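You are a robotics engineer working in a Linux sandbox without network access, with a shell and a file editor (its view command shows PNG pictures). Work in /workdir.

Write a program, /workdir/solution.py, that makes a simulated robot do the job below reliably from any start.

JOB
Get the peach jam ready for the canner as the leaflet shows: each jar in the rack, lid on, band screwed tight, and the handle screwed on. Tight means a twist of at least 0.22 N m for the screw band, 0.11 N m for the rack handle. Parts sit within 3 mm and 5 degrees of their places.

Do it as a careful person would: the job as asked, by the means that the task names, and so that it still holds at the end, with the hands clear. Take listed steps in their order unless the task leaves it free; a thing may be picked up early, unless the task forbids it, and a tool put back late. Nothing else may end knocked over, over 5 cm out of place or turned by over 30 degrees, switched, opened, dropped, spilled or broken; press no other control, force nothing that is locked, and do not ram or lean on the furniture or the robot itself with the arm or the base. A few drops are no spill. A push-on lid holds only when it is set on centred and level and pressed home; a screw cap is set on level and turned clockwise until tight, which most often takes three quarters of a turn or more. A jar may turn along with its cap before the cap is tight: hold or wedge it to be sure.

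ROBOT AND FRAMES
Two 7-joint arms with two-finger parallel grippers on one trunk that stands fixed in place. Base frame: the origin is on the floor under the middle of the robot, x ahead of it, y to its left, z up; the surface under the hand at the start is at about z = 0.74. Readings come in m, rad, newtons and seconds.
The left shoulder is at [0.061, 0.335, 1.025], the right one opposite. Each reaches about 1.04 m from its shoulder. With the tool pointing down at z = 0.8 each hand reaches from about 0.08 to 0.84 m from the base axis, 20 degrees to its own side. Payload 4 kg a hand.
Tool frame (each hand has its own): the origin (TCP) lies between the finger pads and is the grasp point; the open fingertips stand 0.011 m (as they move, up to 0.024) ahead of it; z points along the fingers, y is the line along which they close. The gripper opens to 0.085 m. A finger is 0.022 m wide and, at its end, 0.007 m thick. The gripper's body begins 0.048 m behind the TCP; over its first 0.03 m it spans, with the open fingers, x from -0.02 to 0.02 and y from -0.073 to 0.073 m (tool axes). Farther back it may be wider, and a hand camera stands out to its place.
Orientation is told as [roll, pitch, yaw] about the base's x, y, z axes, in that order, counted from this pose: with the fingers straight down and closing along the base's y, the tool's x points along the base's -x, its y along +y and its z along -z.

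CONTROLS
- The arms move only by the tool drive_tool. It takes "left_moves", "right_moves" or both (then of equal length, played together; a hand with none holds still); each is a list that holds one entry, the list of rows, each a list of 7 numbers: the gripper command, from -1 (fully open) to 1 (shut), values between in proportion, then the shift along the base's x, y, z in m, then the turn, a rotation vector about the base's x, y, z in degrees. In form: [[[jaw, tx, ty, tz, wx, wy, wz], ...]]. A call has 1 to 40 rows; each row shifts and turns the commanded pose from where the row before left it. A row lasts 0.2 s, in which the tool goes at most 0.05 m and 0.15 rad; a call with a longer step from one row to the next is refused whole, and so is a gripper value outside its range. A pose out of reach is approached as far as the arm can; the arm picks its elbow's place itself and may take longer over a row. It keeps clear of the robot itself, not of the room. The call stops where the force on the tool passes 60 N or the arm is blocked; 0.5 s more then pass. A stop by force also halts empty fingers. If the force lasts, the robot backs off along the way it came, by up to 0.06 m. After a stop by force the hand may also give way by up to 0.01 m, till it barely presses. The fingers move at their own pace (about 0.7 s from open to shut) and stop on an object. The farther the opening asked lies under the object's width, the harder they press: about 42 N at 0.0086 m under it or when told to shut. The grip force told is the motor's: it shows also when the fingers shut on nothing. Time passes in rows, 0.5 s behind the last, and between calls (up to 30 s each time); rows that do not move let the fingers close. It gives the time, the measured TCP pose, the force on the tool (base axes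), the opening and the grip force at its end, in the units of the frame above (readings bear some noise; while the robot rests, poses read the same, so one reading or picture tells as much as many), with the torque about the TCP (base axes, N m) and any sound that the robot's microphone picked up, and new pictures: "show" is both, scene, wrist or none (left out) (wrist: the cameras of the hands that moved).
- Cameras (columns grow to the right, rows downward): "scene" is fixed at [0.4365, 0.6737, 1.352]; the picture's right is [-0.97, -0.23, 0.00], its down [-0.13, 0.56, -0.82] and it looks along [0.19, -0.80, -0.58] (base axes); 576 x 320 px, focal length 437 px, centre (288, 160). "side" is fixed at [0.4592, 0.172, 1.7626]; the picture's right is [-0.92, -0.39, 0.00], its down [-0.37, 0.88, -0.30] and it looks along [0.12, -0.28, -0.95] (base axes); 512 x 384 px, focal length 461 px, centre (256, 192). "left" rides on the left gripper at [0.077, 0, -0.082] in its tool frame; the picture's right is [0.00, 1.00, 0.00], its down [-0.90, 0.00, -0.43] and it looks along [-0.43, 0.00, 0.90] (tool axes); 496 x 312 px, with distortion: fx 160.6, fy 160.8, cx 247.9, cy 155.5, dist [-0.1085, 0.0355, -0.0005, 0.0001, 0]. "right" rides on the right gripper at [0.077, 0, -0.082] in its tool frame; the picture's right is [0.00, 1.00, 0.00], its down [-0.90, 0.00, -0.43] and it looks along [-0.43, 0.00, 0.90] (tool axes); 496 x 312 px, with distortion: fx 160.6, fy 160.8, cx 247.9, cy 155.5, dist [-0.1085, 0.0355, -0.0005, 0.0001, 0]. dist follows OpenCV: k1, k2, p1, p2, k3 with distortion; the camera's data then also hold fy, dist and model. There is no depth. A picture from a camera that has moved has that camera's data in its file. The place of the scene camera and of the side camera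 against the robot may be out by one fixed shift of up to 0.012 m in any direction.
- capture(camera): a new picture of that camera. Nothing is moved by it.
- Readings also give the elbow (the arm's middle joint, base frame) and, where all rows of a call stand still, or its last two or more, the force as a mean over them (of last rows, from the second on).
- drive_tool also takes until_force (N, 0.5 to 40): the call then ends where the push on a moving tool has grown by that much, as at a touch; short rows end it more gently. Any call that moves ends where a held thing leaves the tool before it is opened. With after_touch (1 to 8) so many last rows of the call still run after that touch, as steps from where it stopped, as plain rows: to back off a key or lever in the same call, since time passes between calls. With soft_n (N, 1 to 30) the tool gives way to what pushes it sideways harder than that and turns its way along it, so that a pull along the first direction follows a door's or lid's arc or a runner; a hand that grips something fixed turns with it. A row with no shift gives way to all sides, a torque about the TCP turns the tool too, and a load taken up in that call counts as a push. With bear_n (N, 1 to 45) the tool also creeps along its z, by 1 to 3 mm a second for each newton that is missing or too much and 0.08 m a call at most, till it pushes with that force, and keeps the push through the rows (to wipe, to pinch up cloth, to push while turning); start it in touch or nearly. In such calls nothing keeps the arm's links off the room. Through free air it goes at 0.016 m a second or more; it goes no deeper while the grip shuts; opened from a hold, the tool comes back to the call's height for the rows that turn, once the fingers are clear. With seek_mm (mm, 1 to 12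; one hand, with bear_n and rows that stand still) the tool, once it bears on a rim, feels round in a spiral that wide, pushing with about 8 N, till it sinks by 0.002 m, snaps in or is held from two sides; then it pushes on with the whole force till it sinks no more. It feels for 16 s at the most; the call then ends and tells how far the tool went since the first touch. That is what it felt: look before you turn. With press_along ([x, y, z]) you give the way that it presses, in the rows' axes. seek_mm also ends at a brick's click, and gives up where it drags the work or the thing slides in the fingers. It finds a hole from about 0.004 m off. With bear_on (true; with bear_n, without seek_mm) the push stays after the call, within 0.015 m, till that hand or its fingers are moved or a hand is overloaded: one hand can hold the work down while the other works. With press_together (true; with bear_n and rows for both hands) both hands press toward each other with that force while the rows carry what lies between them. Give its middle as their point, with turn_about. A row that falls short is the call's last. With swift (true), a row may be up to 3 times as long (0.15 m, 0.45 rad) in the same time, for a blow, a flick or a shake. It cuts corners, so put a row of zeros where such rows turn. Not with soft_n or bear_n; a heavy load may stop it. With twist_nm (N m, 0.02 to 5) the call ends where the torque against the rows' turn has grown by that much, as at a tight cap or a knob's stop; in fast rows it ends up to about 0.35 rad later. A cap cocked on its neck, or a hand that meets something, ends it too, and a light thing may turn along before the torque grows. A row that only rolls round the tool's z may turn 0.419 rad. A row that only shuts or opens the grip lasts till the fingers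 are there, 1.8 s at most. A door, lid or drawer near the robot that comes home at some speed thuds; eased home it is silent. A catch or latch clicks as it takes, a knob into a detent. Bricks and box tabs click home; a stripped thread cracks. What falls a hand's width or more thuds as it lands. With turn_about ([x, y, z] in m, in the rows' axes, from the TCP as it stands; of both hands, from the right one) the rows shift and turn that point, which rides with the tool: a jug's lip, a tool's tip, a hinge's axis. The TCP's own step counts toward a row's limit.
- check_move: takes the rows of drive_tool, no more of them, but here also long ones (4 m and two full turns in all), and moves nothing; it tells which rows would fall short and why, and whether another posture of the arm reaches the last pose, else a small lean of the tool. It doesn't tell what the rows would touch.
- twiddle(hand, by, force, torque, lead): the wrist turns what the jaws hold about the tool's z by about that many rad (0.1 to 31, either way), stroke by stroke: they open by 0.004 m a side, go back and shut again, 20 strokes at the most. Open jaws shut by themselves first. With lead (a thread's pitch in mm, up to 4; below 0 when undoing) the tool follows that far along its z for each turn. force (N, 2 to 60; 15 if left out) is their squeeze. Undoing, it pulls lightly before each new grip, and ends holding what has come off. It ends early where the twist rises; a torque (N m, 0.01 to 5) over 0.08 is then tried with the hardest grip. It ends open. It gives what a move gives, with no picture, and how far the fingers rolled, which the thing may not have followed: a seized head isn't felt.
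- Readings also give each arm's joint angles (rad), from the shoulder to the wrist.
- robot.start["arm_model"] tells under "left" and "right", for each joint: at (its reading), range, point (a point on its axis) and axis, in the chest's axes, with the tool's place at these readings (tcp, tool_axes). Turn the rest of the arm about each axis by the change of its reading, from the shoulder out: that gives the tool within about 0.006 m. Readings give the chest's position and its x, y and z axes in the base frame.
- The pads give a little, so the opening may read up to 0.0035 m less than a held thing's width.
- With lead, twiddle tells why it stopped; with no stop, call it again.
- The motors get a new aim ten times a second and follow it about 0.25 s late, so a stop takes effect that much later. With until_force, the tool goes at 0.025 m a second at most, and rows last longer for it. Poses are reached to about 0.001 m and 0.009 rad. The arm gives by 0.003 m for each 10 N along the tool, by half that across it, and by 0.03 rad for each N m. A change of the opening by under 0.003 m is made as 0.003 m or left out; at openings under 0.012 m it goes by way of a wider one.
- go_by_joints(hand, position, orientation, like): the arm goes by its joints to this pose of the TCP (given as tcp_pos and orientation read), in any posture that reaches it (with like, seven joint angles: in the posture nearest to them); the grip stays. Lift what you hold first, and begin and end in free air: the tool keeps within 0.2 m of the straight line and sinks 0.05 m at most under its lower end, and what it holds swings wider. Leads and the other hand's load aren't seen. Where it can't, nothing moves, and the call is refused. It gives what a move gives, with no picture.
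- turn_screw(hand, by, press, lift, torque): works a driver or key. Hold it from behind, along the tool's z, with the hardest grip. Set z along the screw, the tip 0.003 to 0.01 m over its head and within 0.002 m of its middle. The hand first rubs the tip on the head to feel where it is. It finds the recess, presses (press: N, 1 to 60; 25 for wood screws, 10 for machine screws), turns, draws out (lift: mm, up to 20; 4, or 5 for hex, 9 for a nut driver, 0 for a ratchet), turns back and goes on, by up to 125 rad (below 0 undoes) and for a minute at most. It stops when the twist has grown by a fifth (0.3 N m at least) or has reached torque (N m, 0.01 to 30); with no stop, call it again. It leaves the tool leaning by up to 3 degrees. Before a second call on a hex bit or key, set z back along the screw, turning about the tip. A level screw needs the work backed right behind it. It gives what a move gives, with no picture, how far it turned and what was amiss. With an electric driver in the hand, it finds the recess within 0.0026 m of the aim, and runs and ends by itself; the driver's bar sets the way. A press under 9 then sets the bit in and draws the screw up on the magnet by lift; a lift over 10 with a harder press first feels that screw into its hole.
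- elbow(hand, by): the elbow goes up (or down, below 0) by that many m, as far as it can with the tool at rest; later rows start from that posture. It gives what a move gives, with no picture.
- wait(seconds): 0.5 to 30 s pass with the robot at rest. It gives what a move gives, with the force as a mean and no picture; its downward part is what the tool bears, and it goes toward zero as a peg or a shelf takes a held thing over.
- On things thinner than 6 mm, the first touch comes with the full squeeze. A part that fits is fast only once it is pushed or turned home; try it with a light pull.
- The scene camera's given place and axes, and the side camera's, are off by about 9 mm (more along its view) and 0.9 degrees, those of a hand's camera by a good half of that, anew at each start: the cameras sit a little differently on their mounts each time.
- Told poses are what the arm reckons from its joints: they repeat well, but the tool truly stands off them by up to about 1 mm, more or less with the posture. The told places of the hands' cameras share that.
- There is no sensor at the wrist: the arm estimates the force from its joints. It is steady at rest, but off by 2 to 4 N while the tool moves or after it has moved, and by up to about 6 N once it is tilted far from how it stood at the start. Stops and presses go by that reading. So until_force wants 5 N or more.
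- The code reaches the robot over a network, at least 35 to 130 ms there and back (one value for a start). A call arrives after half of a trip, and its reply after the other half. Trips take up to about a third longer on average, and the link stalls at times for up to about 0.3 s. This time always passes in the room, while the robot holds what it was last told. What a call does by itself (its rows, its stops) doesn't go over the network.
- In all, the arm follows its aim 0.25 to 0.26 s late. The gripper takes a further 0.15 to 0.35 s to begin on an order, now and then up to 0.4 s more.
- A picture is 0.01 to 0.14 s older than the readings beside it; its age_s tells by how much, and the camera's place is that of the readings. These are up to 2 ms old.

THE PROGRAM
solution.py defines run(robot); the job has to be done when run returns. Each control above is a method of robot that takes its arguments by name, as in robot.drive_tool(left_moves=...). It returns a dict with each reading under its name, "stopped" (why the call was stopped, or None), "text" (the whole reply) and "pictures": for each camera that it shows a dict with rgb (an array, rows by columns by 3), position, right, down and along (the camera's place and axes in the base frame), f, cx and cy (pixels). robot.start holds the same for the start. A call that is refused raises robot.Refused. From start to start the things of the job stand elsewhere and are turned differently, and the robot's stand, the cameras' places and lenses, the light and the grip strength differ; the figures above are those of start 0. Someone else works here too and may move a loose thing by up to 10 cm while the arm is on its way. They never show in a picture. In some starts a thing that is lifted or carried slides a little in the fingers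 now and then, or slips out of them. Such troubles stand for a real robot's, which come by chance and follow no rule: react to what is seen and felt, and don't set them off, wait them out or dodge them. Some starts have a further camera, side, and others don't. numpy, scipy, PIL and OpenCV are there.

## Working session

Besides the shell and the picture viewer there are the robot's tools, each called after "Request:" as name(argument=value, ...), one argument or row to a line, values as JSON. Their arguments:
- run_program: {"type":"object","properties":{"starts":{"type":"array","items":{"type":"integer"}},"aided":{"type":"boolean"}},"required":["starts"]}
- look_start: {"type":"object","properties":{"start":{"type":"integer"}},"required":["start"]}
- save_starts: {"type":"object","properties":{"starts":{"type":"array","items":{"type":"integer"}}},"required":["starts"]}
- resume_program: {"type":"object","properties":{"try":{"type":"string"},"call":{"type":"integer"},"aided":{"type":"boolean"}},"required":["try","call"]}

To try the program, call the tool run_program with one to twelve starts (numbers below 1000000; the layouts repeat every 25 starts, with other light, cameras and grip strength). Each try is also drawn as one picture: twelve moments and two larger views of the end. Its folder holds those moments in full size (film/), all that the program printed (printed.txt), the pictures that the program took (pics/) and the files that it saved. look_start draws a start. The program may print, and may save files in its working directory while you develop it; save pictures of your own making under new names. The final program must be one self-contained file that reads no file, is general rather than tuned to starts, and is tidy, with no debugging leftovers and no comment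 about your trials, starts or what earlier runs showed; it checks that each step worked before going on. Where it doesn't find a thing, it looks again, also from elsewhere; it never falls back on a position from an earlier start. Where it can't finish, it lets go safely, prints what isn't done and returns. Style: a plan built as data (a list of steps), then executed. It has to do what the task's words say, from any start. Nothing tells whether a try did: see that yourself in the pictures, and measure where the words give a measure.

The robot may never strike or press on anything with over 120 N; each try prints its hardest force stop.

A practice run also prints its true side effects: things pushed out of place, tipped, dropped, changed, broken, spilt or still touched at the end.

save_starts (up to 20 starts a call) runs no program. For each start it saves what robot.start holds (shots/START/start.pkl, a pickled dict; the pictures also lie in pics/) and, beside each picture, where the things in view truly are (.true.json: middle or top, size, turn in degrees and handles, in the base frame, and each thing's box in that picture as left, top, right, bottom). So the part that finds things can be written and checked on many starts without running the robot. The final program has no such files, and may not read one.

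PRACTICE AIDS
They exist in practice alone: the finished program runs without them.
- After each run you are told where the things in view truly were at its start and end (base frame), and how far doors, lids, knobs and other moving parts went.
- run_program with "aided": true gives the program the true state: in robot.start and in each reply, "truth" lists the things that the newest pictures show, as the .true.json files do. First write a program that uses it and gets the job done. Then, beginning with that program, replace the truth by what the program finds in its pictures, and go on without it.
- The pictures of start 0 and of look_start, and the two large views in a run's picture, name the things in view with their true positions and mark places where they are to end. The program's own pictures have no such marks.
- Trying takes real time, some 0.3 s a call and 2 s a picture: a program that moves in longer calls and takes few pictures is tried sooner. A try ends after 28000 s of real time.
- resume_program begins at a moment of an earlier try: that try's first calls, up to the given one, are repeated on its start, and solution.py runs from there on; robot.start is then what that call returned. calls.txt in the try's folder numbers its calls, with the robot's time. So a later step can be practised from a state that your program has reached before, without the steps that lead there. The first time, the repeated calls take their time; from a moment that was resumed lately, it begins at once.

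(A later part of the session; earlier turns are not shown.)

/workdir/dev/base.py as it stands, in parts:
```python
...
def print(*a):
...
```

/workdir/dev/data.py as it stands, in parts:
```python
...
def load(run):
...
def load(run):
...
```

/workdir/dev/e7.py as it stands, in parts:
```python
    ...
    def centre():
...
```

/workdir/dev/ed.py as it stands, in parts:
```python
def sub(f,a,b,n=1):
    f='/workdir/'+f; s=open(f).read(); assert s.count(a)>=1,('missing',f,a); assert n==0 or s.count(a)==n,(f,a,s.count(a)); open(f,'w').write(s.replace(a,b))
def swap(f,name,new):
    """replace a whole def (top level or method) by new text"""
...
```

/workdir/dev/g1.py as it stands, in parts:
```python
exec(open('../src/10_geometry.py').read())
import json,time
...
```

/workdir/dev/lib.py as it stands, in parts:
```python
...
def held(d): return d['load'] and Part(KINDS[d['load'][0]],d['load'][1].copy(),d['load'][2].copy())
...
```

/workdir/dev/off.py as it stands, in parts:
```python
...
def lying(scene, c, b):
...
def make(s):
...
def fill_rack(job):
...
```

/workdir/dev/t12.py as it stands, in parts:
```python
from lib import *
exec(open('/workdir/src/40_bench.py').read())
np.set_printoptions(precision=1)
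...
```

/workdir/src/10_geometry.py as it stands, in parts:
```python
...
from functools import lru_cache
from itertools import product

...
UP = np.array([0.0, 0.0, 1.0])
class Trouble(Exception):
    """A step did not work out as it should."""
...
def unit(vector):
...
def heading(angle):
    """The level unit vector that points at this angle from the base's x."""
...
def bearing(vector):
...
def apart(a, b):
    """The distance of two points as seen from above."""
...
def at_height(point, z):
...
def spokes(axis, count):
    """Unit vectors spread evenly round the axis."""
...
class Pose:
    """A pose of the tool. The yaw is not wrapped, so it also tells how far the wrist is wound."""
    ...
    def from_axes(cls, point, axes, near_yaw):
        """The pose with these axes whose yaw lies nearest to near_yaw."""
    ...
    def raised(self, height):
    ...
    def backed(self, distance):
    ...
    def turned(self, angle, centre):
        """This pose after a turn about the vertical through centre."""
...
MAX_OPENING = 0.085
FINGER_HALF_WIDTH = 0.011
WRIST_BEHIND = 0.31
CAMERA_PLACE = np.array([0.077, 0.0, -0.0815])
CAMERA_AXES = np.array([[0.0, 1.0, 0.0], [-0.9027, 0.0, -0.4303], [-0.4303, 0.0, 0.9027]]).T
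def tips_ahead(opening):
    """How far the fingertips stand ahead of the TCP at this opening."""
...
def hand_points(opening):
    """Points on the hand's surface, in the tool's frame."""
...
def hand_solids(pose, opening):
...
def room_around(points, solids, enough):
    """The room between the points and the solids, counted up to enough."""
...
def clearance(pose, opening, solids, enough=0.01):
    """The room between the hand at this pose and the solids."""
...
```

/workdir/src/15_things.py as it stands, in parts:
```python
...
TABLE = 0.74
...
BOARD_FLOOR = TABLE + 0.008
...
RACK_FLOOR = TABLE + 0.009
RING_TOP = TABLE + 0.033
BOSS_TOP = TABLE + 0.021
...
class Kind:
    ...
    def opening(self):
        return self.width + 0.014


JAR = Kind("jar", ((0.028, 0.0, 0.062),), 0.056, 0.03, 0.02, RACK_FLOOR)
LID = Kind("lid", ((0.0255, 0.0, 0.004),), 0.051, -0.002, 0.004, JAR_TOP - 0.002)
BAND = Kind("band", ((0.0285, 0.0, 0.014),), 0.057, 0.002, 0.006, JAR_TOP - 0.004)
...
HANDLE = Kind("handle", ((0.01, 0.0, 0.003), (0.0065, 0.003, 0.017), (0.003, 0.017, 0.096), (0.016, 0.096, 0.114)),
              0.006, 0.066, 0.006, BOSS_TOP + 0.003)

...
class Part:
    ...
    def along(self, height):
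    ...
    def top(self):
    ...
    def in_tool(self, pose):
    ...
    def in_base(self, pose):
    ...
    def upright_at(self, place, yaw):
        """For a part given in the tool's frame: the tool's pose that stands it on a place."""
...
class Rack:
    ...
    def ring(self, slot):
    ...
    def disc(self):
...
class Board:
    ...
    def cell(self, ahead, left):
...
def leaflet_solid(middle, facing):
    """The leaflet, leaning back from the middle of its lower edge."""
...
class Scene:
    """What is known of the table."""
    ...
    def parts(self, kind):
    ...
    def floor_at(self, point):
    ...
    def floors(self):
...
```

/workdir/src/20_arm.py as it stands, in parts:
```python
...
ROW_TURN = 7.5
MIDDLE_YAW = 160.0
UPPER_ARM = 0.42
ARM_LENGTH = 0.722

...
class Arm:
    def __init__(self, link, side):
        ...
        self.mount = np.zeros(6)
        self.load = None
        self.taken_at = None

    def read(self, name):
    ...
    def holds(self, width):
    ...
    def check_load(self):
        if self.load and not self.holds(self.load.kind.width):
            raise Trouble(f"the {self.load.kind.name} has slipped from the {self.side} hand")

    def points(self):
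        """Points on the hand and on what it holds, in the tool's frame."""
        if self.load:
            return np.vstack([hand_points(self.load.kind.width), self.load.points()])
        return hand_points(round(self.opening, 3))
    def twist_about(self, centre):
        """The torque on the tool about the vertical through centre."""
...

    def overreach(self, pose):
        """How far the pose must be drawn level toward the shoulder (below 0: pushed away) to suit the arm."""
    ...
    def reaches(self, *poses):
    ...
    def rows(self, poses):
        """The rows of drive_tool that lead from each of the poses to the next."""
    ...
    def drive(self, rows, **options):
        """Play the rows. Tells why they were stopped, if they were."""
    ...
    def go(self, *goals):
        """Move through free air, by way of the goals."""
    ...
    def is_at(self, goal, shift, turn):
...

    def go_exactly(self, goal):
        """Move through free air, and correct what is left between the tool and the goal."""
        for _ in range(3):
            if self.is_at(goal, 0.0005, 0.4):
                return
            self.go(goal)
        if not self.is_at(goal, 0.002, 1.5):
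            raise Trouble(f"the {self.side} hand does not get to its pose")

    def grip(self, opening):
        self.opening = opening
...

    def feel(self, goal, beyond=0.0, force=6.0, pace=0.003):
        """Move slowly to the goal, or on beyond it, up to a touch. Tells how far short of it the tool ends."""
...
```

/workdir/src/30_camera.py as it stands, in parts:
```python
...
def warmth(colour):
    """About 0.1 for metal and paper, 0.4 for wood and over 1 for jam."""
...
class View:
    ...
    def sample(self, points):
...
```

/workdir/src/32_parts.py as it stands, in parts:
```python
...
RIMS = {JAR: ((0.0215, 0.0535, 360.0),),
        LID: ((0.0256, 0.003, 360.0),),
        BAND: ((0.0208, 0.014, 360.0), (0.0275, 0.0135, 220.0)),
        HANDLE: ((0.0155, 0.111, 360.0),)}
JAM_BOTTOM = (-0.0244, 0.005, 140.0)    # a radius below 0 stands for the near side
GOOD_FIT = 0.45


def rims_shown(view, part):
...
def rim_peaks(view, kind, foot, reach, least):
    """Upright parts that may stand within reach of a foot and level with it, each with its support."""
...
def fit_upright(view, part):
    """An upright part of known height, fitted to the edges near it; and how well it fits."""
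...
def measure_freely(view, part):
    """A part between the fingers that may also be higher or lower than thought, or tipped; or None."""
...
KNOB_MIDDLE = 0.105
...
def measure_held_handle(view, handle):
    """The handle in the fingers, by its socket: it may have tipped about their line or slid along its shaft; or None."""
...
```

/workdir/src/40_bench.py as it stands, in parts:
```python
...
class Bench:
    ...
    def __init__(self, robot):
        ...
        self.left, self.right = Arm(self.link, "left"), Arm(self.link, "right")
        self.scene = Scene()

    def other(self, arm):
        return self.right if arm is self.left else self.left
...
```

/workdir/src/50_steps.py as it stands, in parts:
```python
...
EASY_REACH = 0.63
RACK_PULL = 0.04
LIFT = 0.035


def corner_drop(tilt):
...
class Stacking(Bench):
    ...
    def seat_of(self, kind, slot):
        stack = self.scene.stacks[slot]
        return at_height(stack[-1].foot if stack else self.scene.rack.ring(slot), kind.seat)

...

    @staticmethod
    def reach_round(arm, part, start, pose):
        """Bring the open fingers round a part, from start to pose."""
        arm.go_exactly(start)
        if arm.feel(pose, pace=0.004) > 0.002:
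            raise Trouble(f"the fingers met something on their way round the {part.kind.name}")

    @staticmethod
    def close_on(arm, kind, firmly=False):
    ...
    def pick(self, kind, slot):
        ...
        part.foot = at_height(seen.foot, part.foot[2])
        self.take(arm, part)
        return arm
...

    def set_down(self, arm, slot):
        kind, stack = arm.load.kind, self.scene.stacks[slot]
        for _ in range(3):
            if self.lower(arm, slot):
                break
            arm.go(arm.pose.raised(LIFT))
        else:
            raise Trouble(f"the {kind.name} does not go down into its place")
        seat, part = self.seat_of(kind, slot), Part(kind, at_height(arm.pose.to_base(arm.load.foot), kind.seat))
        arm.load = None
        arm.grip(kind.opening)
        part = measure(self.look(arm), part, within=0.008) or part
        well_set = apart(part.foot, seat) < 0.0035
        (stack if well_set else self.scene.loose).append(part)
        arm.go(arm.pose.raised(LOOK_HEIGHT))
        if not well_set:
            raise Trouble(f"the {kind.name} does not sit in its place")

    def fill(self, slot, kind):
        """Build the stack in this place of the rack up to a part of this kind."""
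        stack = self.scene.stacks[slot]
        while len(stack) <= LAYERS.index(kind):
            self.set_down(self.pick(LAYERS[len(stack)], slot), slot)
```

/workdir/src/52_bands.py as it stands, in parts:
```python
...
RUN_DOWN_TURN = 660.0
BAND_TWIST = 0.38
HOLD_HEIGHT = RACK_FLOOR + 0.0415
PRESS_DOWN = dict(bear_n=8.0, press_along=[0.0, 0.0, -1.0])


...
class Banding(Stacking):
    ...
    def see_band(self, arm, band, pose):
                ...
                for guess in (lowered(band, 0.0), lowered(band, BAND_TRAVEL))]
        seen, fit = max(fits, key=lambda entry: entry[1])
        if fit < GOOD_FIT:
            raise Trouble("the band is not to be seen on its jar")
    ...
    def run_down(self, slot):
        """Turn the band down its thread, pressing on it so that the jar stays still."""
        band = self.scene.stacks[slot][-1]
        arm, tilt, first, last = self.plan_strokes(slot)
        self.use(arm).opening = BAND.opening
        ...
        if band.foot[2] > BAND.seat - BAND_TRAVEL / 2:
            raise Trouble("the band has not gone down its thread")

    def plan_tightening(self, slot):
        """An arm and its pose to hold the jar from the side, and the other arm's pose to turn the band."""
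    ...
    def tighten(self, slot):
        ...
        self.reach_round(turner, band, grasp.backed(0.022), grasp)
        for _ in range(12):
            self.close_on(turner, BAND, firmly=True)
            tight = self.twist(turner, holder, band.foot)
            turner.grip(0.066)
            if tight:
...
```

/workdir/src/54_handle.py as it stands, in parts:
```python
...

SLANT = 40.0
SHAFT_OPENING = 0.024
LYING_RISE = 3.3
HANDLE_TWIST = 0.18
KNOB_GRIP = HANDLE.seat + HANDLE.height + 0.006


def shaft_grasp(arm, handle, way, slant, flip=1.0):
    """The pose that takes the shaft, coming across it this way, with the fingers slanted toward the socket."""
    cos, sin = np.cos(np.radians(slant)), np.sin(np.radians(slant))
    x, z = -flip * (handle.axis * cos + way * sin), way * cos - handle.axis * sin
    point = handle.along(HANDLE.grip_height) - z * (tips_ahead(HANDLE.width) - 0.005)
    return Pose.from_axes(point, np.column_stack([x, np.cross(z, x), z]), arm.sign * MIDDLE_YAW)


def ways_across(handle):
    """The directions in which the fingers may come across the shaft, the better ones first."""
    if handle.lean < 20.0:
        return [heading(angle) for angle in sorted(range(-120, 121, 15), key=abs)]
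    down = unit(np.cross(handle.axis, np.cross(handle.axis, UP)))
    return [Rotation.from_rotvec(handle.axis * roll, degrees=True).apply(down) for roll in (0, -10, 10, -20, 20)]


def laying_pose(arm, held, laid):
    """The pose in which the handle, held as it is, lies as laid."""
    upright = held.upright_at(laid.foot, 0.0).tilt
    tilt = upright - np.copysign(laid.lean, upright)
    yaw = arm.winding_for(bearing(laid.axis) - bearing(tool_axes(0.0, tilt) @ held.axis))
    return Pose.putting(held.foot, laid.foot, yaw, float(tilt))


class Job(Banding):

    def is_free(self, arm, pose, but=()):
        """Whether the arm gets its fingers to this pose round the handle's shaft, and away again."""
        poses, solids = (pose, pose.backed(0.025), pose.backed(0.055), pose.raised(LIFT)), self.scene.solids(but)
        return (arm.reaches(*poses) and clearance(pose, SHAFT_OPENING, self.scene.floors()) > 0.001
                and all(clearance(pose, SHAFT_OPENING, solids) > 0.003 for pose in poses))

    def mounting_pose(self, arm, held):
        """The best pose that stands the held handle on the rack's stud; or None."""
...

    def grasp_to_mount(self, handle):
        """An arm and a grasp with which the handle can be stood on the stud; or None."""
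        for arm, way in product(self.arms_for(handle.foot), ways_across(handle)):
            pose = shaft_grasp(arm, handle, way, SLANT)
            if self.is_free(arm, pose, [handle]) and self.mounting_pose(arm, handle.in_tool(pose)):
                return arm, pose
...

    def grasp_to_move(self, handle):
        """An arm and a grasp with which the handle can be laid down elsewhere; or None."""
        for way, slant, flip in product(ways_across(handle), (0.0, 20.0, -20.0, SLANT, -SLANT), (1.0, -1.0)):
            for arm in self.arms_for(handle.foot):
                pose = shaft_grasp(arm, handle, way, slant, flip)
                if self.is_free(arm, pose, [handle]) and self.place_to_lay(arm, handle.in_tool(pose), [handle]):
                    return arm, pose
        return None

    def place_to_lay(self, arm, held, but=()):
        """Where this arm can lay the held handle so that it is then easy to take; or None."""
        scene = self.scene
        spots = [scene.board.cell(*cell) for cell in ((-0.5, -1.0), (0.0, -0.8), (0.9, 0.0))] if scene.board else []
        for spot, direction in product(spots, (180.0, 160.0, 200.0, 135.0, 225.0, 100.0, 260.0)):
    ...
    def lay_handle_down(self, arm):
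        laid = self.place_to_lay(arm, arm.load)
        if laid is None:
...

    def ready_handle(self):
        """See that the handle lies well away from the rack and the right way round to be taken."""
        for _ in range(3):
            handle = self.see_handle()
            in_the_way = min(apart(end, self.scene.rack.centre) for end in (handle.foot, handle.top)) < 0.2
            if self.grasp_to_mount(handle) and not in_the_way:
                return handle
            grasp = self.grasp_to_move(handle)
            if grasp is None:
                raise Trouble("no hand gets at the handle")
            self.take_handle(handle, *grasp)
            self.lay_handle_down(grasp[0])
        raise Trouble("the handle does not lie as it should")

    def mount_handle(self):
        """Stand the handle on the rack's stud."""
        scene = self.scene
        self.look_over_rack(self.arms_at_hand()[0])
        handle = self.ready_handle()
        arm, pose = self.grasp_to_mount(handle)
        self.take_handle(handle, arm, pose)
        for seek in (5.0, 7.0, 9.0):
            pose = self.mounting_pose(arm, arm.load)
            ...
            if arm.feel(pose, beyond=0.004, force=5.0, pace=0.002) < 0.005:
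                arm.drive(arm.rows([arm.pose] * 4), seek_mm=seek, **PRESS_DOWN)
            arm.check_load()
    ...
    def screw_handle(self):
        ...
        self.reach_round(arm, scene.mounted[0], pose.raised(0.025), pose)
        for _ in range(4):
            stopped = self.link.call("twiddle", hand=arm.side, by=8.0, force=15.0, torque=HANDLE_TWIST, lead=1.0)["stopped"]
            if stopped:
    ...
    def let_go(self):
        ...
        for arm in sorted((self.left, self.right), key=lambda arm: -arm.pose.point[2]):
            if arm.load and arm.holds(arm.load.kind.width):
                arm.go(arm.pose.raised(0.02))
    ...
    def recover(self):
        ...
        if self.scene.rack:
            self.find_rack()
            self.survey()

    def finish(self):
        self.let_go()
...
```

```bash
cd /workdir/dev && python3 - <<'E'
from ed import *
f='src/32_parts.py'
swap(f,'measure','''
def warmth_on(view, part, radii, share=50):
    """The warmth that this share (in per cent) of some circles on a part's top stays under."""
    height = RIMS[part.kind][0][1]
    colours, clear = view.sample(np.array([part.along(height) + radius * spokes(UP, 32) for radius in radii]))
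    return float(np.percentile(warmth(colours[clear]), share)) if clear.any() else np.nan


def is_there(view, part, fit):
    """Whether a part that fits so well is really there: it needs its jam, its bare face or its golden ring too."""
    face = warmth_on(view, part, (0.004, 0.01, 0.015))
    if part.kind is LID:
        return fit > FAINT_FIT and face < 0.37
    if part.kind is BAND:
        return fit > GOOD_FIT and warmth_on(view, part, (0.023, 0.0245), share=80) > 0.42
    return fit > GOOD_FIT and (part.kind is HANDLE or face > 0.6)


def measure(view, part, within=0.004):
    """A part that should be about here, as the picture shows it; or None."""
    guesses = [part] + [guess for guess, _ in rim_peaks(view, part.kind, part.foot, within, 0.3)]
    seen, fit = max((fit_upright(view, guess) for guess in guesses),
                    key=lambda entry: entry[1] - 20.0 * apart(entry[0].foot, part.foot))
    return seen if is_there(view, seen, fit) and apart(seen.foot, part.foot) < within else None
''')
sub(f,"GOOD_FIT = 0.45\n","GOOD_FIT = 0.45\nFAINT_FIT = 0.3\n")

f='src/20_arm.py'
swap(f,'go_exactly','''
    def go_exactly(self, goal):
        """Move through free air, and correct what is left between the tool and the goal."""
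        for allowance in (1.0, 1.0, 1.0, 2.0, 3.0):
            if self.is_at(goal, 0.0005 * allowance, 0.4 * allowance):
                return
            self.go(goal)
        if not self.is_at(goal, 0.003, 2.0):
            raise Trouble(f"the {self.side} hand does not get to its pose")
''')
sub(f,'''MIDDLE_YAW = 160.0
''','''MIDDLE_YAW = 160.0
PRESS_DOWN = dict(bear_n=8.0, press_along=[0.0, 0.0, -1.0])
''')
open('/workdir/'+f,'a').write('''
    def press(self, **options):
        """Bear down on what the tool touches."""
        self.drive(self.rows([self.pose] * 7), **PRESS_DOWN, **options)
''')

f='src/50_steps.py'
sub(f,"RACK_PULL = 0.04","RACK_PULL = 0.036")
sub(f,"if arm.feel(pose, pace=0.004) > 0.002:","if arm.feel(pose, pace=0.004) > 0.003:")
swap(f,'lower','''
    def line_up(self, arm, seat, yaw, gap):
        """Hold the load level over its seat, and look whether it has slid in the fingers. Tells the pose that seats it."""
        pose = arm.load.upright_at(seat, yaw)
        for _ in range(3):
            arm.go_exactly(pose.raised(gap))
            seen = measure_freely(self.look(arm), arm.load.in_base(arm.pose))
            arm.load = seen.in_tool(arm.pose) if seen else arm.load
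            before, pose = pose, arm.load.upright_at(seat, yaw)
            if np.linalg.norm(pose.point - before.point) < 0.0015 and np.abs(pose.angles - before.angles).max() < 3.0:
                break
        arm.go_exactly(pose.raised(gap - 0.003))
        return pose

    def lower(self, arm, seat, pose):
        """Bring the load down onto its seat. Tells whether it sits there."""
        kind = arm.load.kind
        short = arm.feel(pose, beyond=0.005, force=5.0, pace=0.003)
        if kind is BAND:
            arm.press()
            short = arm.pose.point[2] - pose.point[2]
        arm.check_load()
        if kind is JAR:
            return short < (RING_TOP - RACK_FLOOR) / 2
        return -0.002 < short < 0.001 or measure(self.look(arm), Part(kind, seat), within=0.003) is not None
''')
swap(f,'set_down','''
    def set_down(self, arm, slot):
        kind, stack = arm.load.kind, self.scene.stacks[slot]
        pose = self.place_pose(arm, arm.load, slot, arm.pose.yaw, least=0.0005)
        if pose is None:
            raise Trouble(f"there is no room to set the {kind.name} down")
        self.see_seat(arm, slot, pose)
        seat, gap = self.seat_of(kind, slot), (stack[-1].top[2] if stack else RING_TOP) + 0.01 - kind.seat
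        self.travel(arm, arm.load.upright_at(seat, pose.yaw).raised(gap + 0.004))
        if not any(self.lower(arm, seat, self.line_up(arm, seat, pose.yaw, gap)) for _ in range(3)):
            raise Trouble(f"the {kind.name} does not go down into its place")
        arm.load = None
        arm.grip(kind.opening)
        seen = measure(self.look(arm), Part(kind, seat), within=WELL_SET)
        arm.go(arm.pose.raised(LOOK_HEIGHT))
        seen = seen or measure(self.look(arm), Part(kind, seat), within=WELL_SET)
        if seen is None:
            raise Trouble(f"the {kind.name} does not sit in its place")
        stack.append(seen)

    def review(self, slot):
        """Look what stands in a place of the rack after a mishap there: a part may have come off or dropped in."""
        scene, stack = self.scene, self.scene.stacks[slot]
        arm = self.use(self.arms_for(scene.rack.ring(slot))[0])
        arm.opening = MAX_OPENING
        views = [self.look_from(arm, looking_at(self.seat_of(LID, slot), yaw * arm.sign, STRAIGHT_DOWN, 0.17))
                 for yaw in (190.0, 130.0)]
        scene.loose = [part for part in scene.loose if apart(part.foot, scene.rack.ring(slot)) > 0.025]
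        for layer in reversed(range(min(len(stack) + 1, len(LAYERS)))):
            seat = self.seat_of(LAYERS[layer], slot)
            expected = stack[layer] if layer < len(stack) else Part(LAYERS[layer], seat)
            seen = next(filter(None, (measure(view, expected, within=0.02) for view in views)), None)
            if seen:
                del stack[layer:]
                (stack if apart(seen.foot, seat) < WELL_SET else scene.loose).append(seen)
                return
        del stack[1:]
''')
sub(f,"LIFT = 0.035\n","LIFT = 0.035\nWELL_SET = 0.0035\n")
sub(f,'''        stack = self.scene.stacks[slot]
        while len(stack) <= LAYERS.index(kind):''','''        stack, self.slot_in_work = self.scene.stacks[slot], slot
        while len(stack) <= LAYERS.index(kind):''')
sub('src/40_bench.py','''        self.scene = Scene()
''','''        self.scene = Scene()
        self.slot_in_work = None
''')

f='src/52_bands.py'
sub(f,'''PRESS_DOWN = dict(bear_n=8.0, press_along=[0.0, 0.0, -1.0])
''','''ARM_GIVE = 1.72    # degrees for each N m
''')
sub(f,"BAND_TWIST = 0.38","BAND_TWISTS = (0.4, 0.4, 0.36, 0.33, 0.3, 0.3)    # N m to be felt, stroke by stroke")
sub(f,"seen, fit = max(fits, key=lambda entry: entry[1])\n        if fit < GOOD_FIT:","seen, fit = max(fits, key=lambda entry: entry[1] - 20.0 * apart(entry[0].foot, band.foot))\n        if not is_there(view, seen, fit):")
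sub(f,'''        band = self.scene.stacks[slot][-1]
        arm, tilt''','''        self.fill(slot, BAND)
        band = self.scene.stacks[slot][-1]
        arm, tilt''')
sub(f,'''            raise Trouble("the band has not gone down its thread")
''','''            raise Trouble("the band has not gone down its thread")
        self.slot_in_work = None
''')
sub(f,'''        for _ in range(12):
            self.close_on(turner, BAND, firmly=True)
            tight = self.twist(turner, holder, band.foot)
''','''        for needed in BAND_TWISTS:
            tight = self.twist(turner, holder, band.foot, needed)
''')
swap(f,'twist','''
    def twist(self, turner, holder, centre, needed):
        """One short stroke, step by step. Tells whether the holding arm has felt, and given to, the needed twist."""
        def strain():
            return (holder.twist_about(centre) + holder.pose.yaw / ARM_GIVE) / 2

        turner.drive(turner.rows([turner.pose] * 4))
        slack, felt, pose = strain(), [0.0], turner.pose
        self.close_on(turner, BAND, firmly=True)
        while len(felt) <= 8 and min(felt[-2:]) < needed:
            before, pose = pose, pose.turned(-2.0, centre)
            turner.drive(turner.rows([before, pose, pose, pose]))
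            felt.append(slack - strain())
        return min(felt[-2:]) >= needed
''')

f='src/54_handle.py'
sub(f,"arm.drive(arm.rows([arm.pose] * 4), seek_mm=seek, **PRESS_DOWN)","arm.press(seek_mm=seek)")
sub(f,'''            self.find_rack()
            self.survey()''','''            self.find_rack()
            if self.slot_in_work is not None:
                self.review(self.slot_in_work)
            self.survey()''')
E
grep -n "twiddle" ../runs/024_start13/printed.txt ../dev/base.py | head; grep -o "fingers rolled[^\\]*" ../runs/016_start3/out.txt | head -2; grep -n "Banding.twist\|_twist" devhooks.py | cut -c1-80
```

```text
fingers rolled: 3.002', 'strokes: 2']
fingers rolled: 3.002', 'strokes: 3']
56:_twist = Banding.twist
57:def _dev_twist(turner, holder, centre):
62:    try: tight = _twist(turner, holder, centre)
66:Banding.twist = staticmethod(_dev_twist)
```

```bash
cd /workdir/dev && python3 - <<'E'
from ed import *
f='src/54_handle.py'
sub(f,"SHAFT_OPENING = 0.024","SHAFT_OPENING = 0.02")
sub(f,"HANDLE_TWIST = 0.18","HANDLE_TWIST = 0.2")
swap(f,'shaft_grasp','''
def shaft_grasp(arm, handle, way, slant=SLANT, flip=1.0, height=HANDLE.grip_height):
    """The pose that takes the shaft, coming across it this way, with the fingers slanted toward the socket."""
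    cos, sin = np.cos(np.radians(slant)), np.sin(np.radians(slant))
    x, z = -flip * (handle.axis * cos + way * sin), way * cos - handle.axis * sin
    point = handle.along(height) - z * (tips_ahead(HANDLE.width) - 0.005)
    return Pose.from_axes(point, np.column_stack([x, np.cross(z, x), z]), arm.sign * MIDDLE_YAW)
''')
swap(f,'is_free','''
    def is_free(self, arm, pose, but=(), room=0.003):
        """Whether the arm gets its fingers to this pose round the handle's shaft, and away again."""
        poses, solids = (pose, pose.backed(0.025), pose.backed(0.055), pose.raised(LIFT)), self.scene.solids(but)
        return (arm.reaches(*poses) and clearance(pose, SHAFT_OPENING, self.scene.floors()) > room / 2
                and all(clearance(pose, SHAFT_OPENING, solids) > room for pose in poses))
''')
sub(f,"pose = shaft_grasp(arm, handle, way, SLANT)","pose = shaft_grasp(arm, handle, way)")
swap(f,'grasp_to_move','''
    def grasp_to_move(self, handle):
        """An arm and a grasp with which the handle can be laid down elsewhere; or None."""
        places = self.places_to_lay([handle])
        manners = list(product((0.0, 20.0, -20.0, SLANT, -SLANT), (1.0, -1.0), (0.06, 0.045, 0.075, 0.034)))
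        for room, laid_at in ((0.005, places[:3]), (0.005, places), (0.002, places)):
            for way, manner, arm in product(ways_across(handle), manners, self.arms_for(handle.foot)):
                pose = shaft_grasp(arm, handle, way, *manner)
                if (self.is_free(arm, pose, [handle], room) and clearance(pose, HANDLE.width + 0.002, handle.solids()) > 0.0
                        and self.first_to_lay(arm, handle.in_tool(pose), laid_at, [handle])):
                    return arm, pose
        return None
''')
swap(f,'place_to_lay','''
    def places_to_lay(self, but=()):
        """Where the handle would lie free on the board and be easy to take, the better places first."""
        scene, places = self.scene, []
        spots = [scene.board.cell(*cell) for cell in ((-0.5, -1.0), (0.0, -0.8), (0.9, 0.2))] if scene.board else []
        for direction, spot in product((180.0, 200.0, 160.0, 225.0, 135.0, 260.0, 100.0), spots):
            axis = unit(heading(direction) + UP * np.tan(np.radians(LYING_RISE)))
            laid = Part(HANDLE, at_height(spot - axis * HANDLE.grip_height, BOARD_FLOOR + 0.01), axis)
            if room_around(laid.points(), scene.solids(but), 0.006) >= 0.006 and self.grasp_to_mount(laid, but):
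                places.append(laid)
        return places

    def first_to_lay(self, arm, held, places, but=()):
        """The first of the places in which this arm can lay the held handle; or None."""
        return next((laid for laid in places if self.is_free(arm, laying_pose(arm, held, laid), but)), None)
''')
sub(f,'''    def grasp_to_mount(self, handle):''','''    def grasp_to_mount(self, handle, but=()):''')
sub(f,"if self.is_free(arm, pose, [handle]) and self.mounting_pose","if self.is_free(arm, pose, [handle, *but]) and self.mounting_pose")
sub(f,"laid = self.place_to_lay(arm, arm.load)","laid = self.first_to_lay(arm, arm.load, self.places_to_lay())")
E
cat > m1.py <<'E'
from off import *
import sys
rng=np.random.default_rng(int(sys.argv[1])); N=int(sys.argv[2])
from collections import Counter
C=Counter()
for s in range(25):
    job=make(s); sc=job.scene
    sc.leaflet=leaflet_solid(at_height(sc.rack.centre+[0.15+rng.uniform(-.005,.015),rng.uniform(-.03,.05),0],TABLE),rng.uniform(-6,8))
    fill_rack(job); c0=np.array(job.h['centre']); o=[]
    for k in range(N):
        while True:
            c=c0+(heading(rng.uniform(0,360))*rng.uniform(0.03,0.1) if k else 0)
            if job.h['tilt']<20: h=Part(HANDLE,at_height(c,sc.floor_at(c)))
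            else: h=lying(sc,c,rng.uniform(0,360))
            so=sc.solids()+[sc.rack.disc()]
            if room_around(h.points(),so,0.002)>-0.003 or (k==0 and h.lean<20): break
        sc.loose=[h]; t=time.time()
        in_the_way = min(apart(end, sc.rack.centre) for end in (h.foot, h.top)) < 0.2
        g=job.grasp_to_mount(h)
        if g and not in_the_way: r='direct '+g[0].side[0]
        else:
            m=job.grasp_to_move(h)
            if m:
                laid=job.first_to_lay(m[0],h.in_tool(m[1]),job.places_to_lay([h]),[h]); sc.loose=[laid]
                r='move %s %d %s'%(m[0].side[0],round(bearing(laid.axis)%360),job.grasp_to_mount(laid)[0].side[0])
            else: r='direct-only' if g else 'FAIL'
        C[r]+=1
        if r in('FAIL','direct-only'): print(s,k,r,h.foot,round(bearing(h.axis)),round(h.lean),'rack',sc.rack.centre[:2],'board',sc.board.centre[:2],'%.1fs'%(time.time()-t),flush=True)
print(C)
E
time timeout 570 python3 m1.py 0 4
```

```text
4 0 FAIL [ 0.7542 -0.3349  0.75  ] 86 87 rack [0.632 0.027] board [ 0.615 -0.25 ] 1.3s
6 1 FAIL [ 0.9443 -0.2907  0.75  ] -87 87 rack [0.683 0.029] board [ 0.665 -0.25 ] 1.0s
9 0 FAIL [ 0.7066 -0.2434  0.758 ] -26 91 rack [0.662 0.113] board [ 0.677 -0.147] 1.4s
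10 1 FAIL [ 0.7342 -0.1694  0.758 ] -69 91 rack [0.668 0.167] board [ 0.675 -0.103] 1.2s
11 0 FAIL [ 0.709  -0.1525  0.758 ] -55 91 rack [0.68  0.145] board [ 0.665 -0.1  ] 1.2s
12 2 FAIL [ 0.4947 -0.3429  0.758 ] -81 91 rack [ 0.63  -0.017] board [ 0.615 -0.3  ] 1.6s
13 2 FAIL [ 0.807  -0.2772  0.75  ] 89 87 rack [0.659 0.015] board [ 0.665 -0.25 ] 1.3s
15 1 FAIL [ 0.7197 -0.4601  0.75  ] 64 82 rack [ 0.667 -0.049] board [ 0.665 -0.3  ] 1.4s
15 2 FAIL [ 0.8094 -0.3304  0.75  ] -99 87 rack [ 0.667 -0.049] board [ 0.665 -0.3  ] 1.4s
20 3 FAIL [ 0.8121 -0.1493  0.75  ] 153 87 rack [0.658 0.035] board [ 0.665 -0.25 ] 1.3s
21 1 FAIL [ 0.7299 -0.1046  0.75  ] -49 87 rack [0.595 0.015] board [ 0.565 -0.25 ] 1.6s
21 2 FAIL [ 0.6915 -0.1066  0.75  ] -84 87 rack [0.595 0.015] board [ 0.565 -0.25 ] 1.5s
21 3 FAIL [ 0.7242 -0.1667  0.75  ] 141 87 rack [0.595 0.015] board [ 0.565 -0.25 ] 1.5s
22 1 direct-only [0.8364 0.1096 0.75  ] -114 87 rack [0.673 0.119] board [ 0.673 -0.159] 1.2s
Counter({'move r 180 r': 40, 'direct r': 25, 'FAIL': 13, 'move r 180 l': 8, 'move r 200 r': 4, 'move r 225 r': 3, 'move r 100 l': 2, 'move r 160 r': 2, 'move r 100 r': 1, 'move l 180 r': 1, 'direct-only': 1})
real	2m0.783s
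user	1m56.359s
sys	0m0.110s
```

```bash
cd /workdir && python3 - <<'E'
s=open('src/54_handle.py').read()
i=s.index('SLANT = 40.0'); j=s.index('    def ready_handle(self):')
new='''SLANT = 40.0
LYING_RISE = 3.3
KNOB_THICKNESS = 0.018
HANDLE_TWIST = 0.2
KNOB_GRIP = HANDLE.seat + HANDLE.height + 0.006


@dataclass
class Grasp:
    arm: Arm
    pose: Pose
    width: float

    @classmethod
    def of_shaft(cls, arm, handle, way, slant=SLANT, flip=1.0, height=HANDLE.grip_height):
        """Coming across the shaft this way, with the fingers slanted toward the socket."""
        cos, sin = np.cos(np.radians(slant)), np.sin(np.radians(slant))
        x, z = -flip * (handle.axis * cos + way * sin), way * cos - handle.axis * sin
        point = handle.along(height) - z * (tips_ahead(HANDLE.width) - 0.005)
        return cls(arm, arm.pose_with(point, x, z), HANDLE.width)

    @classmethod
    def of_knob(cls, arm, handle, way, flip):
        """Taking the nearer half of the knob by its faces."""
        point = handle.along(KNOB_MIDDLE) - way * (tips_ahead(KNOB_THICKNESS) + 0.0045)
        return cls(arm, arm.pose_with(point, np.cross(flip * handle.axis, way), way), KNOB_THICKNESS)


def down_across(axis):
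    return unit(np.cross(axis, np.cross(axis, UP)))


def ways_across(handle):
    """The directions in which the fingers may come across the handle, the better ones first."""
    if handle.lean < 20.0:
        return [heading(angle) for angle in sorted(range(-120, 121, 15), key=abs)]
    return [Rotation.from_rotvec(handle.axis * roll, degrees=True).apply(down_across(handle.axis))
            for roll in sorted(range(-40, 41, 10), key=abs)]


def laying_pose(arm, held, laid):
    """The pose in which the handle, held as it is, lies as laid, with the hand over it."""
    def frame(axis, way):
        return np.column_stack([axis, way, np.cross(axis, way)])

    axes = frame(laid.axis, down_across(laid.axis)) @ frame(held.axis, -down_across(held.axis)).T
    return arm.pose_with(laid.foot - axes @ held.foot, axes[:, 0], axes[:, 2])


class Job(Banding):

    def is_free(self, grasp, but=(), room=0.003):
        """Whether the arm gets its open fingers to this grasp of the handle, and away again."""
        pose, opening, solids = grasp.pose, grasp.width + FINGER_ROOM, self.scene.solids(but)
        poses = (pose, pose.backed(0.025), pose.backed(0.055), pose.raised(LIFT))
        return (grasp.arm.reaches(*poses) and clearance(pose, opening, self.scene.floors()) > room / 2
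                and all(clearance(pose, opening, solids) > room for pose in poses))

    def mounting_pose(self, arm, held):
        """The best pose that stands the held handle on the rack's stud; or None."""
        poses = [held.upright_at(at_height(self.scene.rack.centre, HANDLE.seat), yaw) for yaw in arm.yaws]
        poses = [pose for pose in poses if arm.reaches(pose.backed(0.06), pose.raised(0.09))]
        return self.best_pose(arm, poses, HANDLE.opening, self.scene.solids(), arm.sign * 30.0)

    def grasp_to_mount(self, handle, but=()):
        """A grasp with which the handle can be stood on the stud; or None."""
        for arm, way in product(self.arms_for(handle.foot), ways_across(handle)):
            grasp = Grasp.of_shaft(arm, handle, way)
            if self.is_free(grasp, [handle, *but]) and self.mounting_pose(arm, handle.in_tool(grasp.pose)):
                return grasp
        return None

    def grasp_to_move(self, handle):
        """A grasp with which the handle can be laid down elsewhere; or None."""
        places, grasps = self.places_to_lay([handle]), []
        for way, arm, flip in product(ways_across(handle), self.arms_for(handle.foot), (1.0, -1.0)):
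            grasps += [Grasp.of_shaft(arm, handle, way, slant, flip, height)
                       for slant, height in product((0.0, 20.0, -20.0, SLANT, -SLANT), (0.062, 0.048, 0.034))]
            grasps += [Grasp.of_knob(arm, handle, way, flip)] if handle.lean > 20.0 else []
        for room, count in ((0.005, 3), (0.005, len(places)), (0.002, len(places))):
            for grasp in grasps:
                if self.is_free(grasp, [handle], room) and self.first_to_lay(
                        grasp.arm, handle.in_tool(grasp.pose), grasp.width, places[:count], [handle]):
                    return grasp
        return None

    def places_to_lay(self, but=()):
        """Where the handle would lie free on the board and be easy to take, the better places first."""
        scene, places = self.scene, []
        spots = [scene.board.cell(*cell) for cell in ((-0.5, -1.0), (0.0, -0.8), (0.9, 0.2))] if scene.board else []
        for direction, spot in product((180.0, 200.0, 160.0, 225.0, 135.0, 260.0, 100.0), spots):
            axis = unit(heading(direction) + UP * np.tan(np.radians(LYING_RISE)))
            laid = Part(HANDLE, at_height(spot - axis * HANDLE.grip_height, BOARD_FLOOR + 0.01), axis)
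            if room_around(laid.points(), scene.solids(but), 0.006) >= 0.006:
                grasp = self.grasp_to_mount(laid, but)
                places += [laid] if grasp and grasp.arm is self.arms_for(spot)[0] else []
        return places

    def first_to_lay(self, arm, held, width, places, but=()):
        """The first of the places in which this arm can lay the held handle; or None."""
        return next((laid for laid in places if self.is_free(Grasp(arm, laying_pose(arm, held, laid), width), but)), None)

    def see_handle(self):
        """The loose handle, measured from close by."""
        if not self.scene.parts(HANDLE):
            raise Trouble("the handle is not to be seen")
        handle = self.scene.parts(HANDLE)[0]
        arm = self.use(self.arms_for(handle.foot)[0])
        arm.opening = MAX_OPENING
        middle = handle.top if handle.lean < 20.0 else handle.along(HANDLE.grip_height)
        for yaw in (180.0, 135.0, 225.0):
            view = self.look_from(arm, looking_at(middle, yaw * arm.sign, STRAIGHT_DOWN, 0.18))
            seen = locate_handle(view, handle, self.scene)
            if seen:
                handle.foot, handle.axis = seen.foot, seen.axis
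                return handle
        raise Trouble("the handle is not where it was")

    def take_handle(self, handle, grasp):
        arm = self.use(grasp.arm)
        arm.opening = grasp.width + FINGER_ROOM
        self.travel(arm, grasp.pose.backed(0.055))
        self.reach_round(arm, handle, grasp.pose.backed(0.025), grasp.pose)
        self.take(arm, handle, grasp.width)

    def see_held_handle(self, arm):
        seen = measure_held_handle(self.look(arm), arm.load.in_base(arm.pose))
        if seen:
            arm.load = seen.in_tool(arm.pose)

    def lay_handle_down(self, arm):
        laid = self.first_to_lay(arm, arm.load, arm.load_width, self.places_to_lay())
        if laid is None:
            raise Trouble("there is no room to lay the handle down")
        pose = laying_pose(arm, arm.load, laid)
        self.travel(arm, pose.raised(0.02))
        arm.feel(pose, beyond=0.002, force=5.0, pace=0.002)
        arm.release()
        self.scene.loose.append(laid)
        arm.go(arm.pose.backed(0.055))

'''
open('src/54_handle.py','w').write(s[:i]+new+s[j:])
E
cd dev && python3 - <<'E'
from ed import *
f='src/54_handle.py'
swap(f,'ready_handle','''
    def ready_handle(self):
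        """See that the handle lies well away from the rack and the right way round. Tells it and how to take it."""
        for _ in range(3):
            handle = self.see_handle()
            in_the_way = min(apart(end, self.scene.rack.centre) for end in (handle.foot, handle.top)) < 0.19
            final = self.grasp_to_mount(handle)
            first = self.grasp_to_move(handle) if in_the_way or final is None else None
            if first is None and final is None:
                raise Trouble("no hand gets at the handle")
            if first is None:
                return handle, final
            self.take_handle(handle, first)
            self.lay_handle_down(first.arm)
        raise Trouble("the handle does not lie as it should")
''')
sub(f,'''        handle = self.ready_handle()
        arm, pose = self.grasp_to_mount(handle)
        self.take_handle(handle, arm, pose)
''','''        handle, grasp = self.ready_handle()
        arm = grasp.arm
        self.take_handle(handle, grasp)
        self.see_held_handle(arm)
''')
sub(f,'''                arm.load = None
                arm.grip(SHAFT_OPENING)
                scene.mounted''','''                arm.release()
                scene.mounted''')
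sub(f,"if arm.load and arm.holds(arm.load.kind.width):","if arm.load and arm.holds(arm.load_width):")
f='src/20_arm.py'
sub(f,'''        self.load = None
''','''        self.load = None
        self.load_width = 0.0
''')
sub(f,"not self.holds(self.load.kind.width)","not self.holds(self.load_width)")
sub(f,"hand_points(self.load.kind.width)","hand_points(self.load_width)")
sub(f,'''    def overreach(self, pose):''','''    def pose_with(self, point, x, z):
        """The pose with these axes, wound so that it lies in the middle of the wrist's range."""
        return Pose.from_axes(point, np.column_stack([x, np.cross(z, x), z]), self.sign * MIDDLE_YAW)

    def overreach(self, pose):''')
sub(f,'''    def feel(self, goal''','''    def release(self):
        self.load = None
        self.grip(self.load_width + FINGER_ROOM)

    def feel(self, goal''')
sub('src/15_things.py',"return self.width + 0.014","return self.width + FINGER_ROOM")
sub('src/10_geometry.py',"FINGER_HALF_WIDTH = 0.011\n","FINGER_HALF_WIDTH = 0.011\nFINGER_ROOM = 0.014    # how much wider than a part the fingers open round it\n")
f='src/50_steps.py'
swap(f,'close_on','''
    @staticmethod
    def close_on(arm, kind, width=None, firmly=False):
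        width = width or kind.width
        arm.grip(0.0 if firmly else width - kind.squeeze)
        if not arm.holds(width):
            raise Trouble(f"the fingers did not close on the {kind.name}")
''')
swap(f,'take','''
    def take(self, arm, part, width):
        """Shut the fingers on a loose part, which centres it between them, and lift it."""
        self.close_on(arm, part.kind, width)
        arm.taken_at, arm.load, arm.load_width = arm.pose, part.in_tool(arm.pose), width
        if width == part.kind.width:
            arm.load.foot[1] = arm.load.axis[1] = 0.0
        self.scene.loose.remove(part)
        arm.go(arm.pose.raised(LIFT))
''')
sub(f,"self.take(arm, part)","self.take(arm, part, kind.width)")
sub(f,'''        arm.load = None
        arm.grip(kind.opening)
''','''        arm.release()
''')
sub('src/15_things.py',"0.006, 0.066, 0.006, BOSS_TOP + 0.003)","0.006, 0.066, 0.01, BOSS_TOP + 0.003)")
sub('dev/m1.py',"'direct '+g[0].side[0]","'direct '+g.arm.side[0]")
sub('dev/m1.py',"job.first_to_lay(m[0],h.in_tool(m[1]),job.places_to_lay([h]),[h])","job.first_to_lay(m.arm,h.in_tool(m.pose),m.width,job.places_to_lay([h]),[h])")
sub('dev/m1.py',"(m[0].side[0],round(bearing(laid.axis)%360),job.grasp_to_mount(laid)[0].side[0])","(m.arm.side[0]+('K' if m.width>0.01 else ''),round(bearing(laid.axis)%360),job.grasp_to_mount(laid).arm.side[0])")
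E
time timeout 570 python3 m1.py 0 4
```

```text
0 0 FAIL [ 0.8173 -0.3969  0.75  ] 6 87 rack [ 0.68  -0.019] board [ 0.678 -0.296] 1.4s
0 2 FAIL [ 0.8129 -0.4359  0.75  ] -23 87 rack [ 0.68  -0.019] board [ 0.678 -0.296] 1.5s
0 3 FAIL [ 0.9276 -0.4249  0.75  ] 63 87 rack [ 0.68  -0.019] board [ 0.678 -0.296] 1.2s
6 2 FAIL [ 0.919  -0.3763  0.75  ] 5 87 rack [0.683 0.029] board [ 0.665 -0.25 ] 1.0s
6 3 FAIL [ 0.8977 -0.3874  0.75  ] -15 87 rack [0.683 0.029] board [ 0.665 -0.25 ] 1.1s
22 1 FAIL [ 0.7724 -0.0601  0.758 ] 62 91 rack [0.673 0.119] board [ 0.673 -0.159] 2.0s
24 3 FAIL [ 0.8876 -0.3383  0.75  ] 55 87 rack [0.68  0.076] board [ 0.673 -0.197] 1.0s
Counter({'direct r': 32, 'move r 180 r': 24, 'move rK 180 r': 20, 'FAIL': 7, 'move r 200 r': 7, 'move rK 200 r': 5, 'move r 160 r': 4, 'move r 100 r': 1})
real	1m43.138s
user	1m40.276s
sys	0m0.226s
```

```bash
cd /workdir/dev && python3 - <<'E'
from ed import *
f='src/54_handle.py'
swap(f,'places_to_lay','''
    def places_to_lay(self, but=()):
        """Where the handle would lie free on the board: the places where it is then easy to take, and the others."""
        scene, handy, others = self.scene, [], []
        spots = [scene.board.cell(*cell) for cell in ((-0.5, -1.0), (0.0, -0.8), (0.9, 0.2))] if scene.board else []
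        for direction, spot in product((180.0, 200.0, 160.0, 225.0, 135.0, 260.0, 100.0, 0.0, 315.0, 45.0), spots):
            axis = unit(heading(direction) + UP * np.tan(np.radians(LYING_RISE)))
            laid = Part(HANDLE, at_height(spot - axis * HANDLE.grip_height, BOARD_FLOOR + 0.01), axis)
            if room_around(laid.points(), scene.solids(but), 0.006) >= 0.006:
                grasp = self.grasp_to_mount(laid, but)
                (handy if grasp and grasp.arm is self.arms_for(spot)[0] else others).append(laid)
        return handy, others
''')
sub(f,"places, grasps = self.places_to_lay([handle]), []","(handy, others), grasps = self.places_to_lay([handle]), []")
sub(f,"for room, count in ((0.005, 3), (0.005, len(places)), (0.002, len(places))):","for room, places in ((0.005, handy[:3]), (0.005, handy), (0.005, others), (0.002, handy + others)):")
sub(f,"places[:count], [handle]","places, [handle]")
sub(f,"arm.load_width, self.places_to_lay())","arm.load_width, chain(*self.places_to_lay()))")
sub(f,'''        for _ in range(3):
            handle = self.see_handle()''','''        for _ in range(4):
            handle = self.see_handle()''')
sub('src/10_geometry.py',"import product","import chain, product")
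s=open('m1.py').read()
i=s.index("        g=job.grasp_to_mount(h)"); j=s.index("        C[r]+=1")
s=s[:i]+'''        r=''; h0=h
        for rnd in range(4):
            in_the_way = min(apart(end, sc.rack.centre) for end in (h.foot, h.top)) < 0.19
            g=job.grasp_to_mount(h); m=job.grasp_to_move(h) if in_the_way or not g else None
            if not m: r+=('direct '+g.arm.side[0]) if g else 'FAIL'; break
            h=job.first_to_lay(m.arm,h.in_tool(m.pose),m.width,chain(*job.places_to_lay([h])),[h]); sc.loose=[h]
            r+='%s%s>%d '%(m.arm.side[0],'K' if m.width>0.01 else '',round(bearing(h.axis)%360))
        h=h0
'''+s[j:]
s=s.replace("if r in('FAIL','direct-only')","if 'direct' not in r")
open('m1.py','w').write(s)
E
(timeout 570 python3 m1.py 0 5 > /tmp/a.txt &  timeout 570 python3 m1.py 1 5 > /tmp/b.txt; wait); cat /tmp/a.txt /tmp/b.txt
```

```text
0 4 FAIL [ 0.9276 -0.4249  0.75  ] 63 87 rack [ 0.68  -0.019] board [ 0.678 -0.296] 1.3s
6 2 FAIL [ 0.7438 -0.3089  0.758 ] 15 91 rack [0.683 0.029] board [ 0.665 -0.25 ] 1.2s
22 4 FAIL [0.7318 0.0358 0.75  ] 31 87 rack [0.673 0.119] board [ 0.673 -0.159] 1.4s
Counter({'direct r': 44, 'rK>180 direct r': 34, 'r>180 direct r': 27, 'r>200 direct r': 8, 'FAIL': 3, 'rK>200 direct r': 3, 'r>0 rK>180 direct r': 2, 'r>100 direct r': 1, 'r>160 direct r': 1, 'r>100 direct l': 1, 'direct l': 1})
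6 2 FAIL [ 0.9186 -0.2908  0.75  ] 88 87 rack [0.683 0.029] board [ 0.665 -0.25 ] 1.6s
9 4 FAIL [ 0.7422 -0.2798  0.75  ] -4 87 rack [0.662 0.113] board [ 0.677 -0.147] 1.6s
21 4 FAIL [ 0.6405 -0.1675  0.758 ] 33 91 rack [0.595 0.015] board [ 0.565 -0.25 ] 1.8s
Counter({'direct r': 39, 'r>180 direct r': 34, 'rK>180 direct r': 29, 'r>200 direct r': 9, 'rK>200 direct r': 6, 'r>0 rK>180 direct r': 3, 'FAIL': 3, 'r>160 direct r': 2})
```

```bash
cd /workdir/dev && cat > m2.py <<'E'
from off import *
import sys
rng=np.random.default_rng(int(sys.argv[1]))
for s in range(25):
    job=make(s); sc=job.scene
    sc.leaflet=leaflet_solid(at_height(sc.rack.centre+[0.145+rng.uniform(-.005,.015),rng.uniform(-.03,.05),0],TABLE),rng.uniform(-6,8))
    sc.rack.centre[:2]+=rng.uniform(-.005,.005,2); sc.rack.yaw+=rng.uniform(-4,4)
    fill_rack(job); o=[]
    for slot in range(4):
        try:
            a,t,f,l=job.plan_strokes(slot); o.append('%s%d/%d'%(a.side[0],t,f-l))
        except Trouble as e: o.append('NOSTROKE')
    for slot in range(4):
        try:
            h,hold,g=job.plan_tightening(slot); so=sc.solids(but=sc.stacks[slot])+sc.floors()
            o.append('%s%d,%d:%.1f'%(h.side[0],hold.tilt,g.tilt,1e3*min(clearance(hold,0.066,so),clearance(g,0.066,so+hand_solids(hold,0.056)))))
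        except Trouble as e: o.append('NOTIGHT')
    print(s,sc.rack.centre[:2].round(3),round(sc.rack.yaw),*o,flush=True)
E
time python3 m2.py 0
```

```text
0 [ 0.675 -0.016] 4 l-9/140 l0/220 l0/220 r-9/150 l44,30:6.7 l44,30:6.7 r44,30:6.7 r44,30:6.7
1 [0.63  0.011] 0 l0/220 l0/220 l0/220 r0/220 l44,30:6.7 l44,30:6.7 r44,30:6.7 r44,30:6.7
2 [0.684 0.075] -1 l0/220 l0/220 l0/220 l-17/140 l44,36:6.7 l44,30:6.7 r44,30:6.7 r44,30:6.7
3 [0.589 0.118] -6 l0/220 l0/220 l0/220 l0/220 l44,30:6.7 l44,30:6.7 r44,30:6.7 r44,30:6.7
4 [0.637 0.029] 8 l0/220 l0/220 l0/220 r0/220 l44,30:6.7 l44,30:6.7 r44,30:6.7 r44,30:6.7
5 [ 0.601 -0.017] -3 l0/220 l0/220 l0/220 l0/220 l44,30:6.7 l44,30:6.7 r44,30:6.7 r44,30:6.7
6 [0.682 0.03 ] 2 l-9/160 l0/220 l0/220 r-17/130 l44,42:6.7 l44,30:6.7 r44,30:6.7 r44,30:6.7
7 [0.627 0.02 ] -4 l0/220 l0/220 l0/220 l0/220 l44,30:6.7 l44,30:6.7 r44,30:6.7 r44,30:6.7
8 [0.633 0.116] -7 l0/220 l0/220 l0/220 l0/220 l44,36:6.7 l44,30:6.7 r44,30:6.7 r44,30:6.7
9 [0.665 0.11 ] -4 l0/220 l0/220 l0/220 l0/220 l44,30:6.7 l44,30:6.7 r44,30:6.7 r44,30:6.7
10 [0.669 0.165] 4 l0/220 l0/220 l0/220 l0/220 l48,42:5.6 l44,30:6.7 r44,30:6.7 r44,30:6.7
11 [0.676 0.146] -1 l0/220 l0/220 l0/220 l0/220 l48,42:5.6 l44,30:6.7 r44,30:6.7 r44,30:6.7
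12 [ 0.63  -0.016] 7 l0/220 l0/220 l0/220 r0/220 l44,30:6.7 l44,30:6.7 r44,30:6.7 r44,30:6.7
13 [0.659 0.015] 2 l0/220 l0/220 l0/220 r-9/160 l44,30:6.7 l44,30:6.7 r44,30:6.7 r44,30:6.7
14 [0.665 0.123] 6 l0/220 l0/220 l0/220 l0/220 l44,30:6.7 l44,30:6.7 r44,30:6.7 r44,30:6.7
15 [ 0.671 -0.044] 6 l-17/140 l0/220 r0/220 r0/220 l44,30:6.7 l44,30:6.7 r44,30:6.7 r44,36:6.7
16 [0.631 0.126] -8 l0/220 l0/220 l0/220 l0/220 l44,30:6.7 l44,30:6.7 r44,30:6.7 r44,30:6.7
17 [ 0.67  -0.043] 15 l-9/150 l0/220 r0/220 r-9/160 l44,30:6.7 l44,30:6.7 r44,30:6.7 r44,30:6.7
18 [0.666 0.143] 9 l0/220 l0/220 l0/220 l0/220 l44,36:6.7 l44,30:6.7 r44,30:6.7 r44,30:6.7
19 [0.677 0.035] -4 l-9/160 l0/220 l0/220 r-17/140 l44,42:6.7 l44,30:6.7 r44,30:6.7 r44,30:6.7
20 [0.659 0.033] -1 l0/220 l0/220 l0/220 r-9/150 l44,30:6.7 l44,30:6.7 r44,30:6.7 r44,30:6.7
21 [0.593 0.016] 0 l0/220 l0/220 l0/220 l0/220 l44,30:6.7 l44,30:6.7 r44,30:6.7 r44,30:6.7
22 [0.672 0.122] 0 l0/220 l0/220 l0/220 l0/220 l44,36:6.7 l44,30:6.7 r44,30:6.7 r44,30:6.7
23 [0.635 0.064] 6 l0/220 l0/220 l0/220 l0/220 l44,30:6.7 l44,30:6.7 r44,30:6.7 r44,30:6.7
24 [0.683 0.075] 15 l0/220 l0/220 l0/220 l-17/130 l44,30:6.7 l44,30:6.7 r44,30:6.7 r44,30:5.2
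real	0m50.788s
user	0m39.810s
sys	0m0.221s
```

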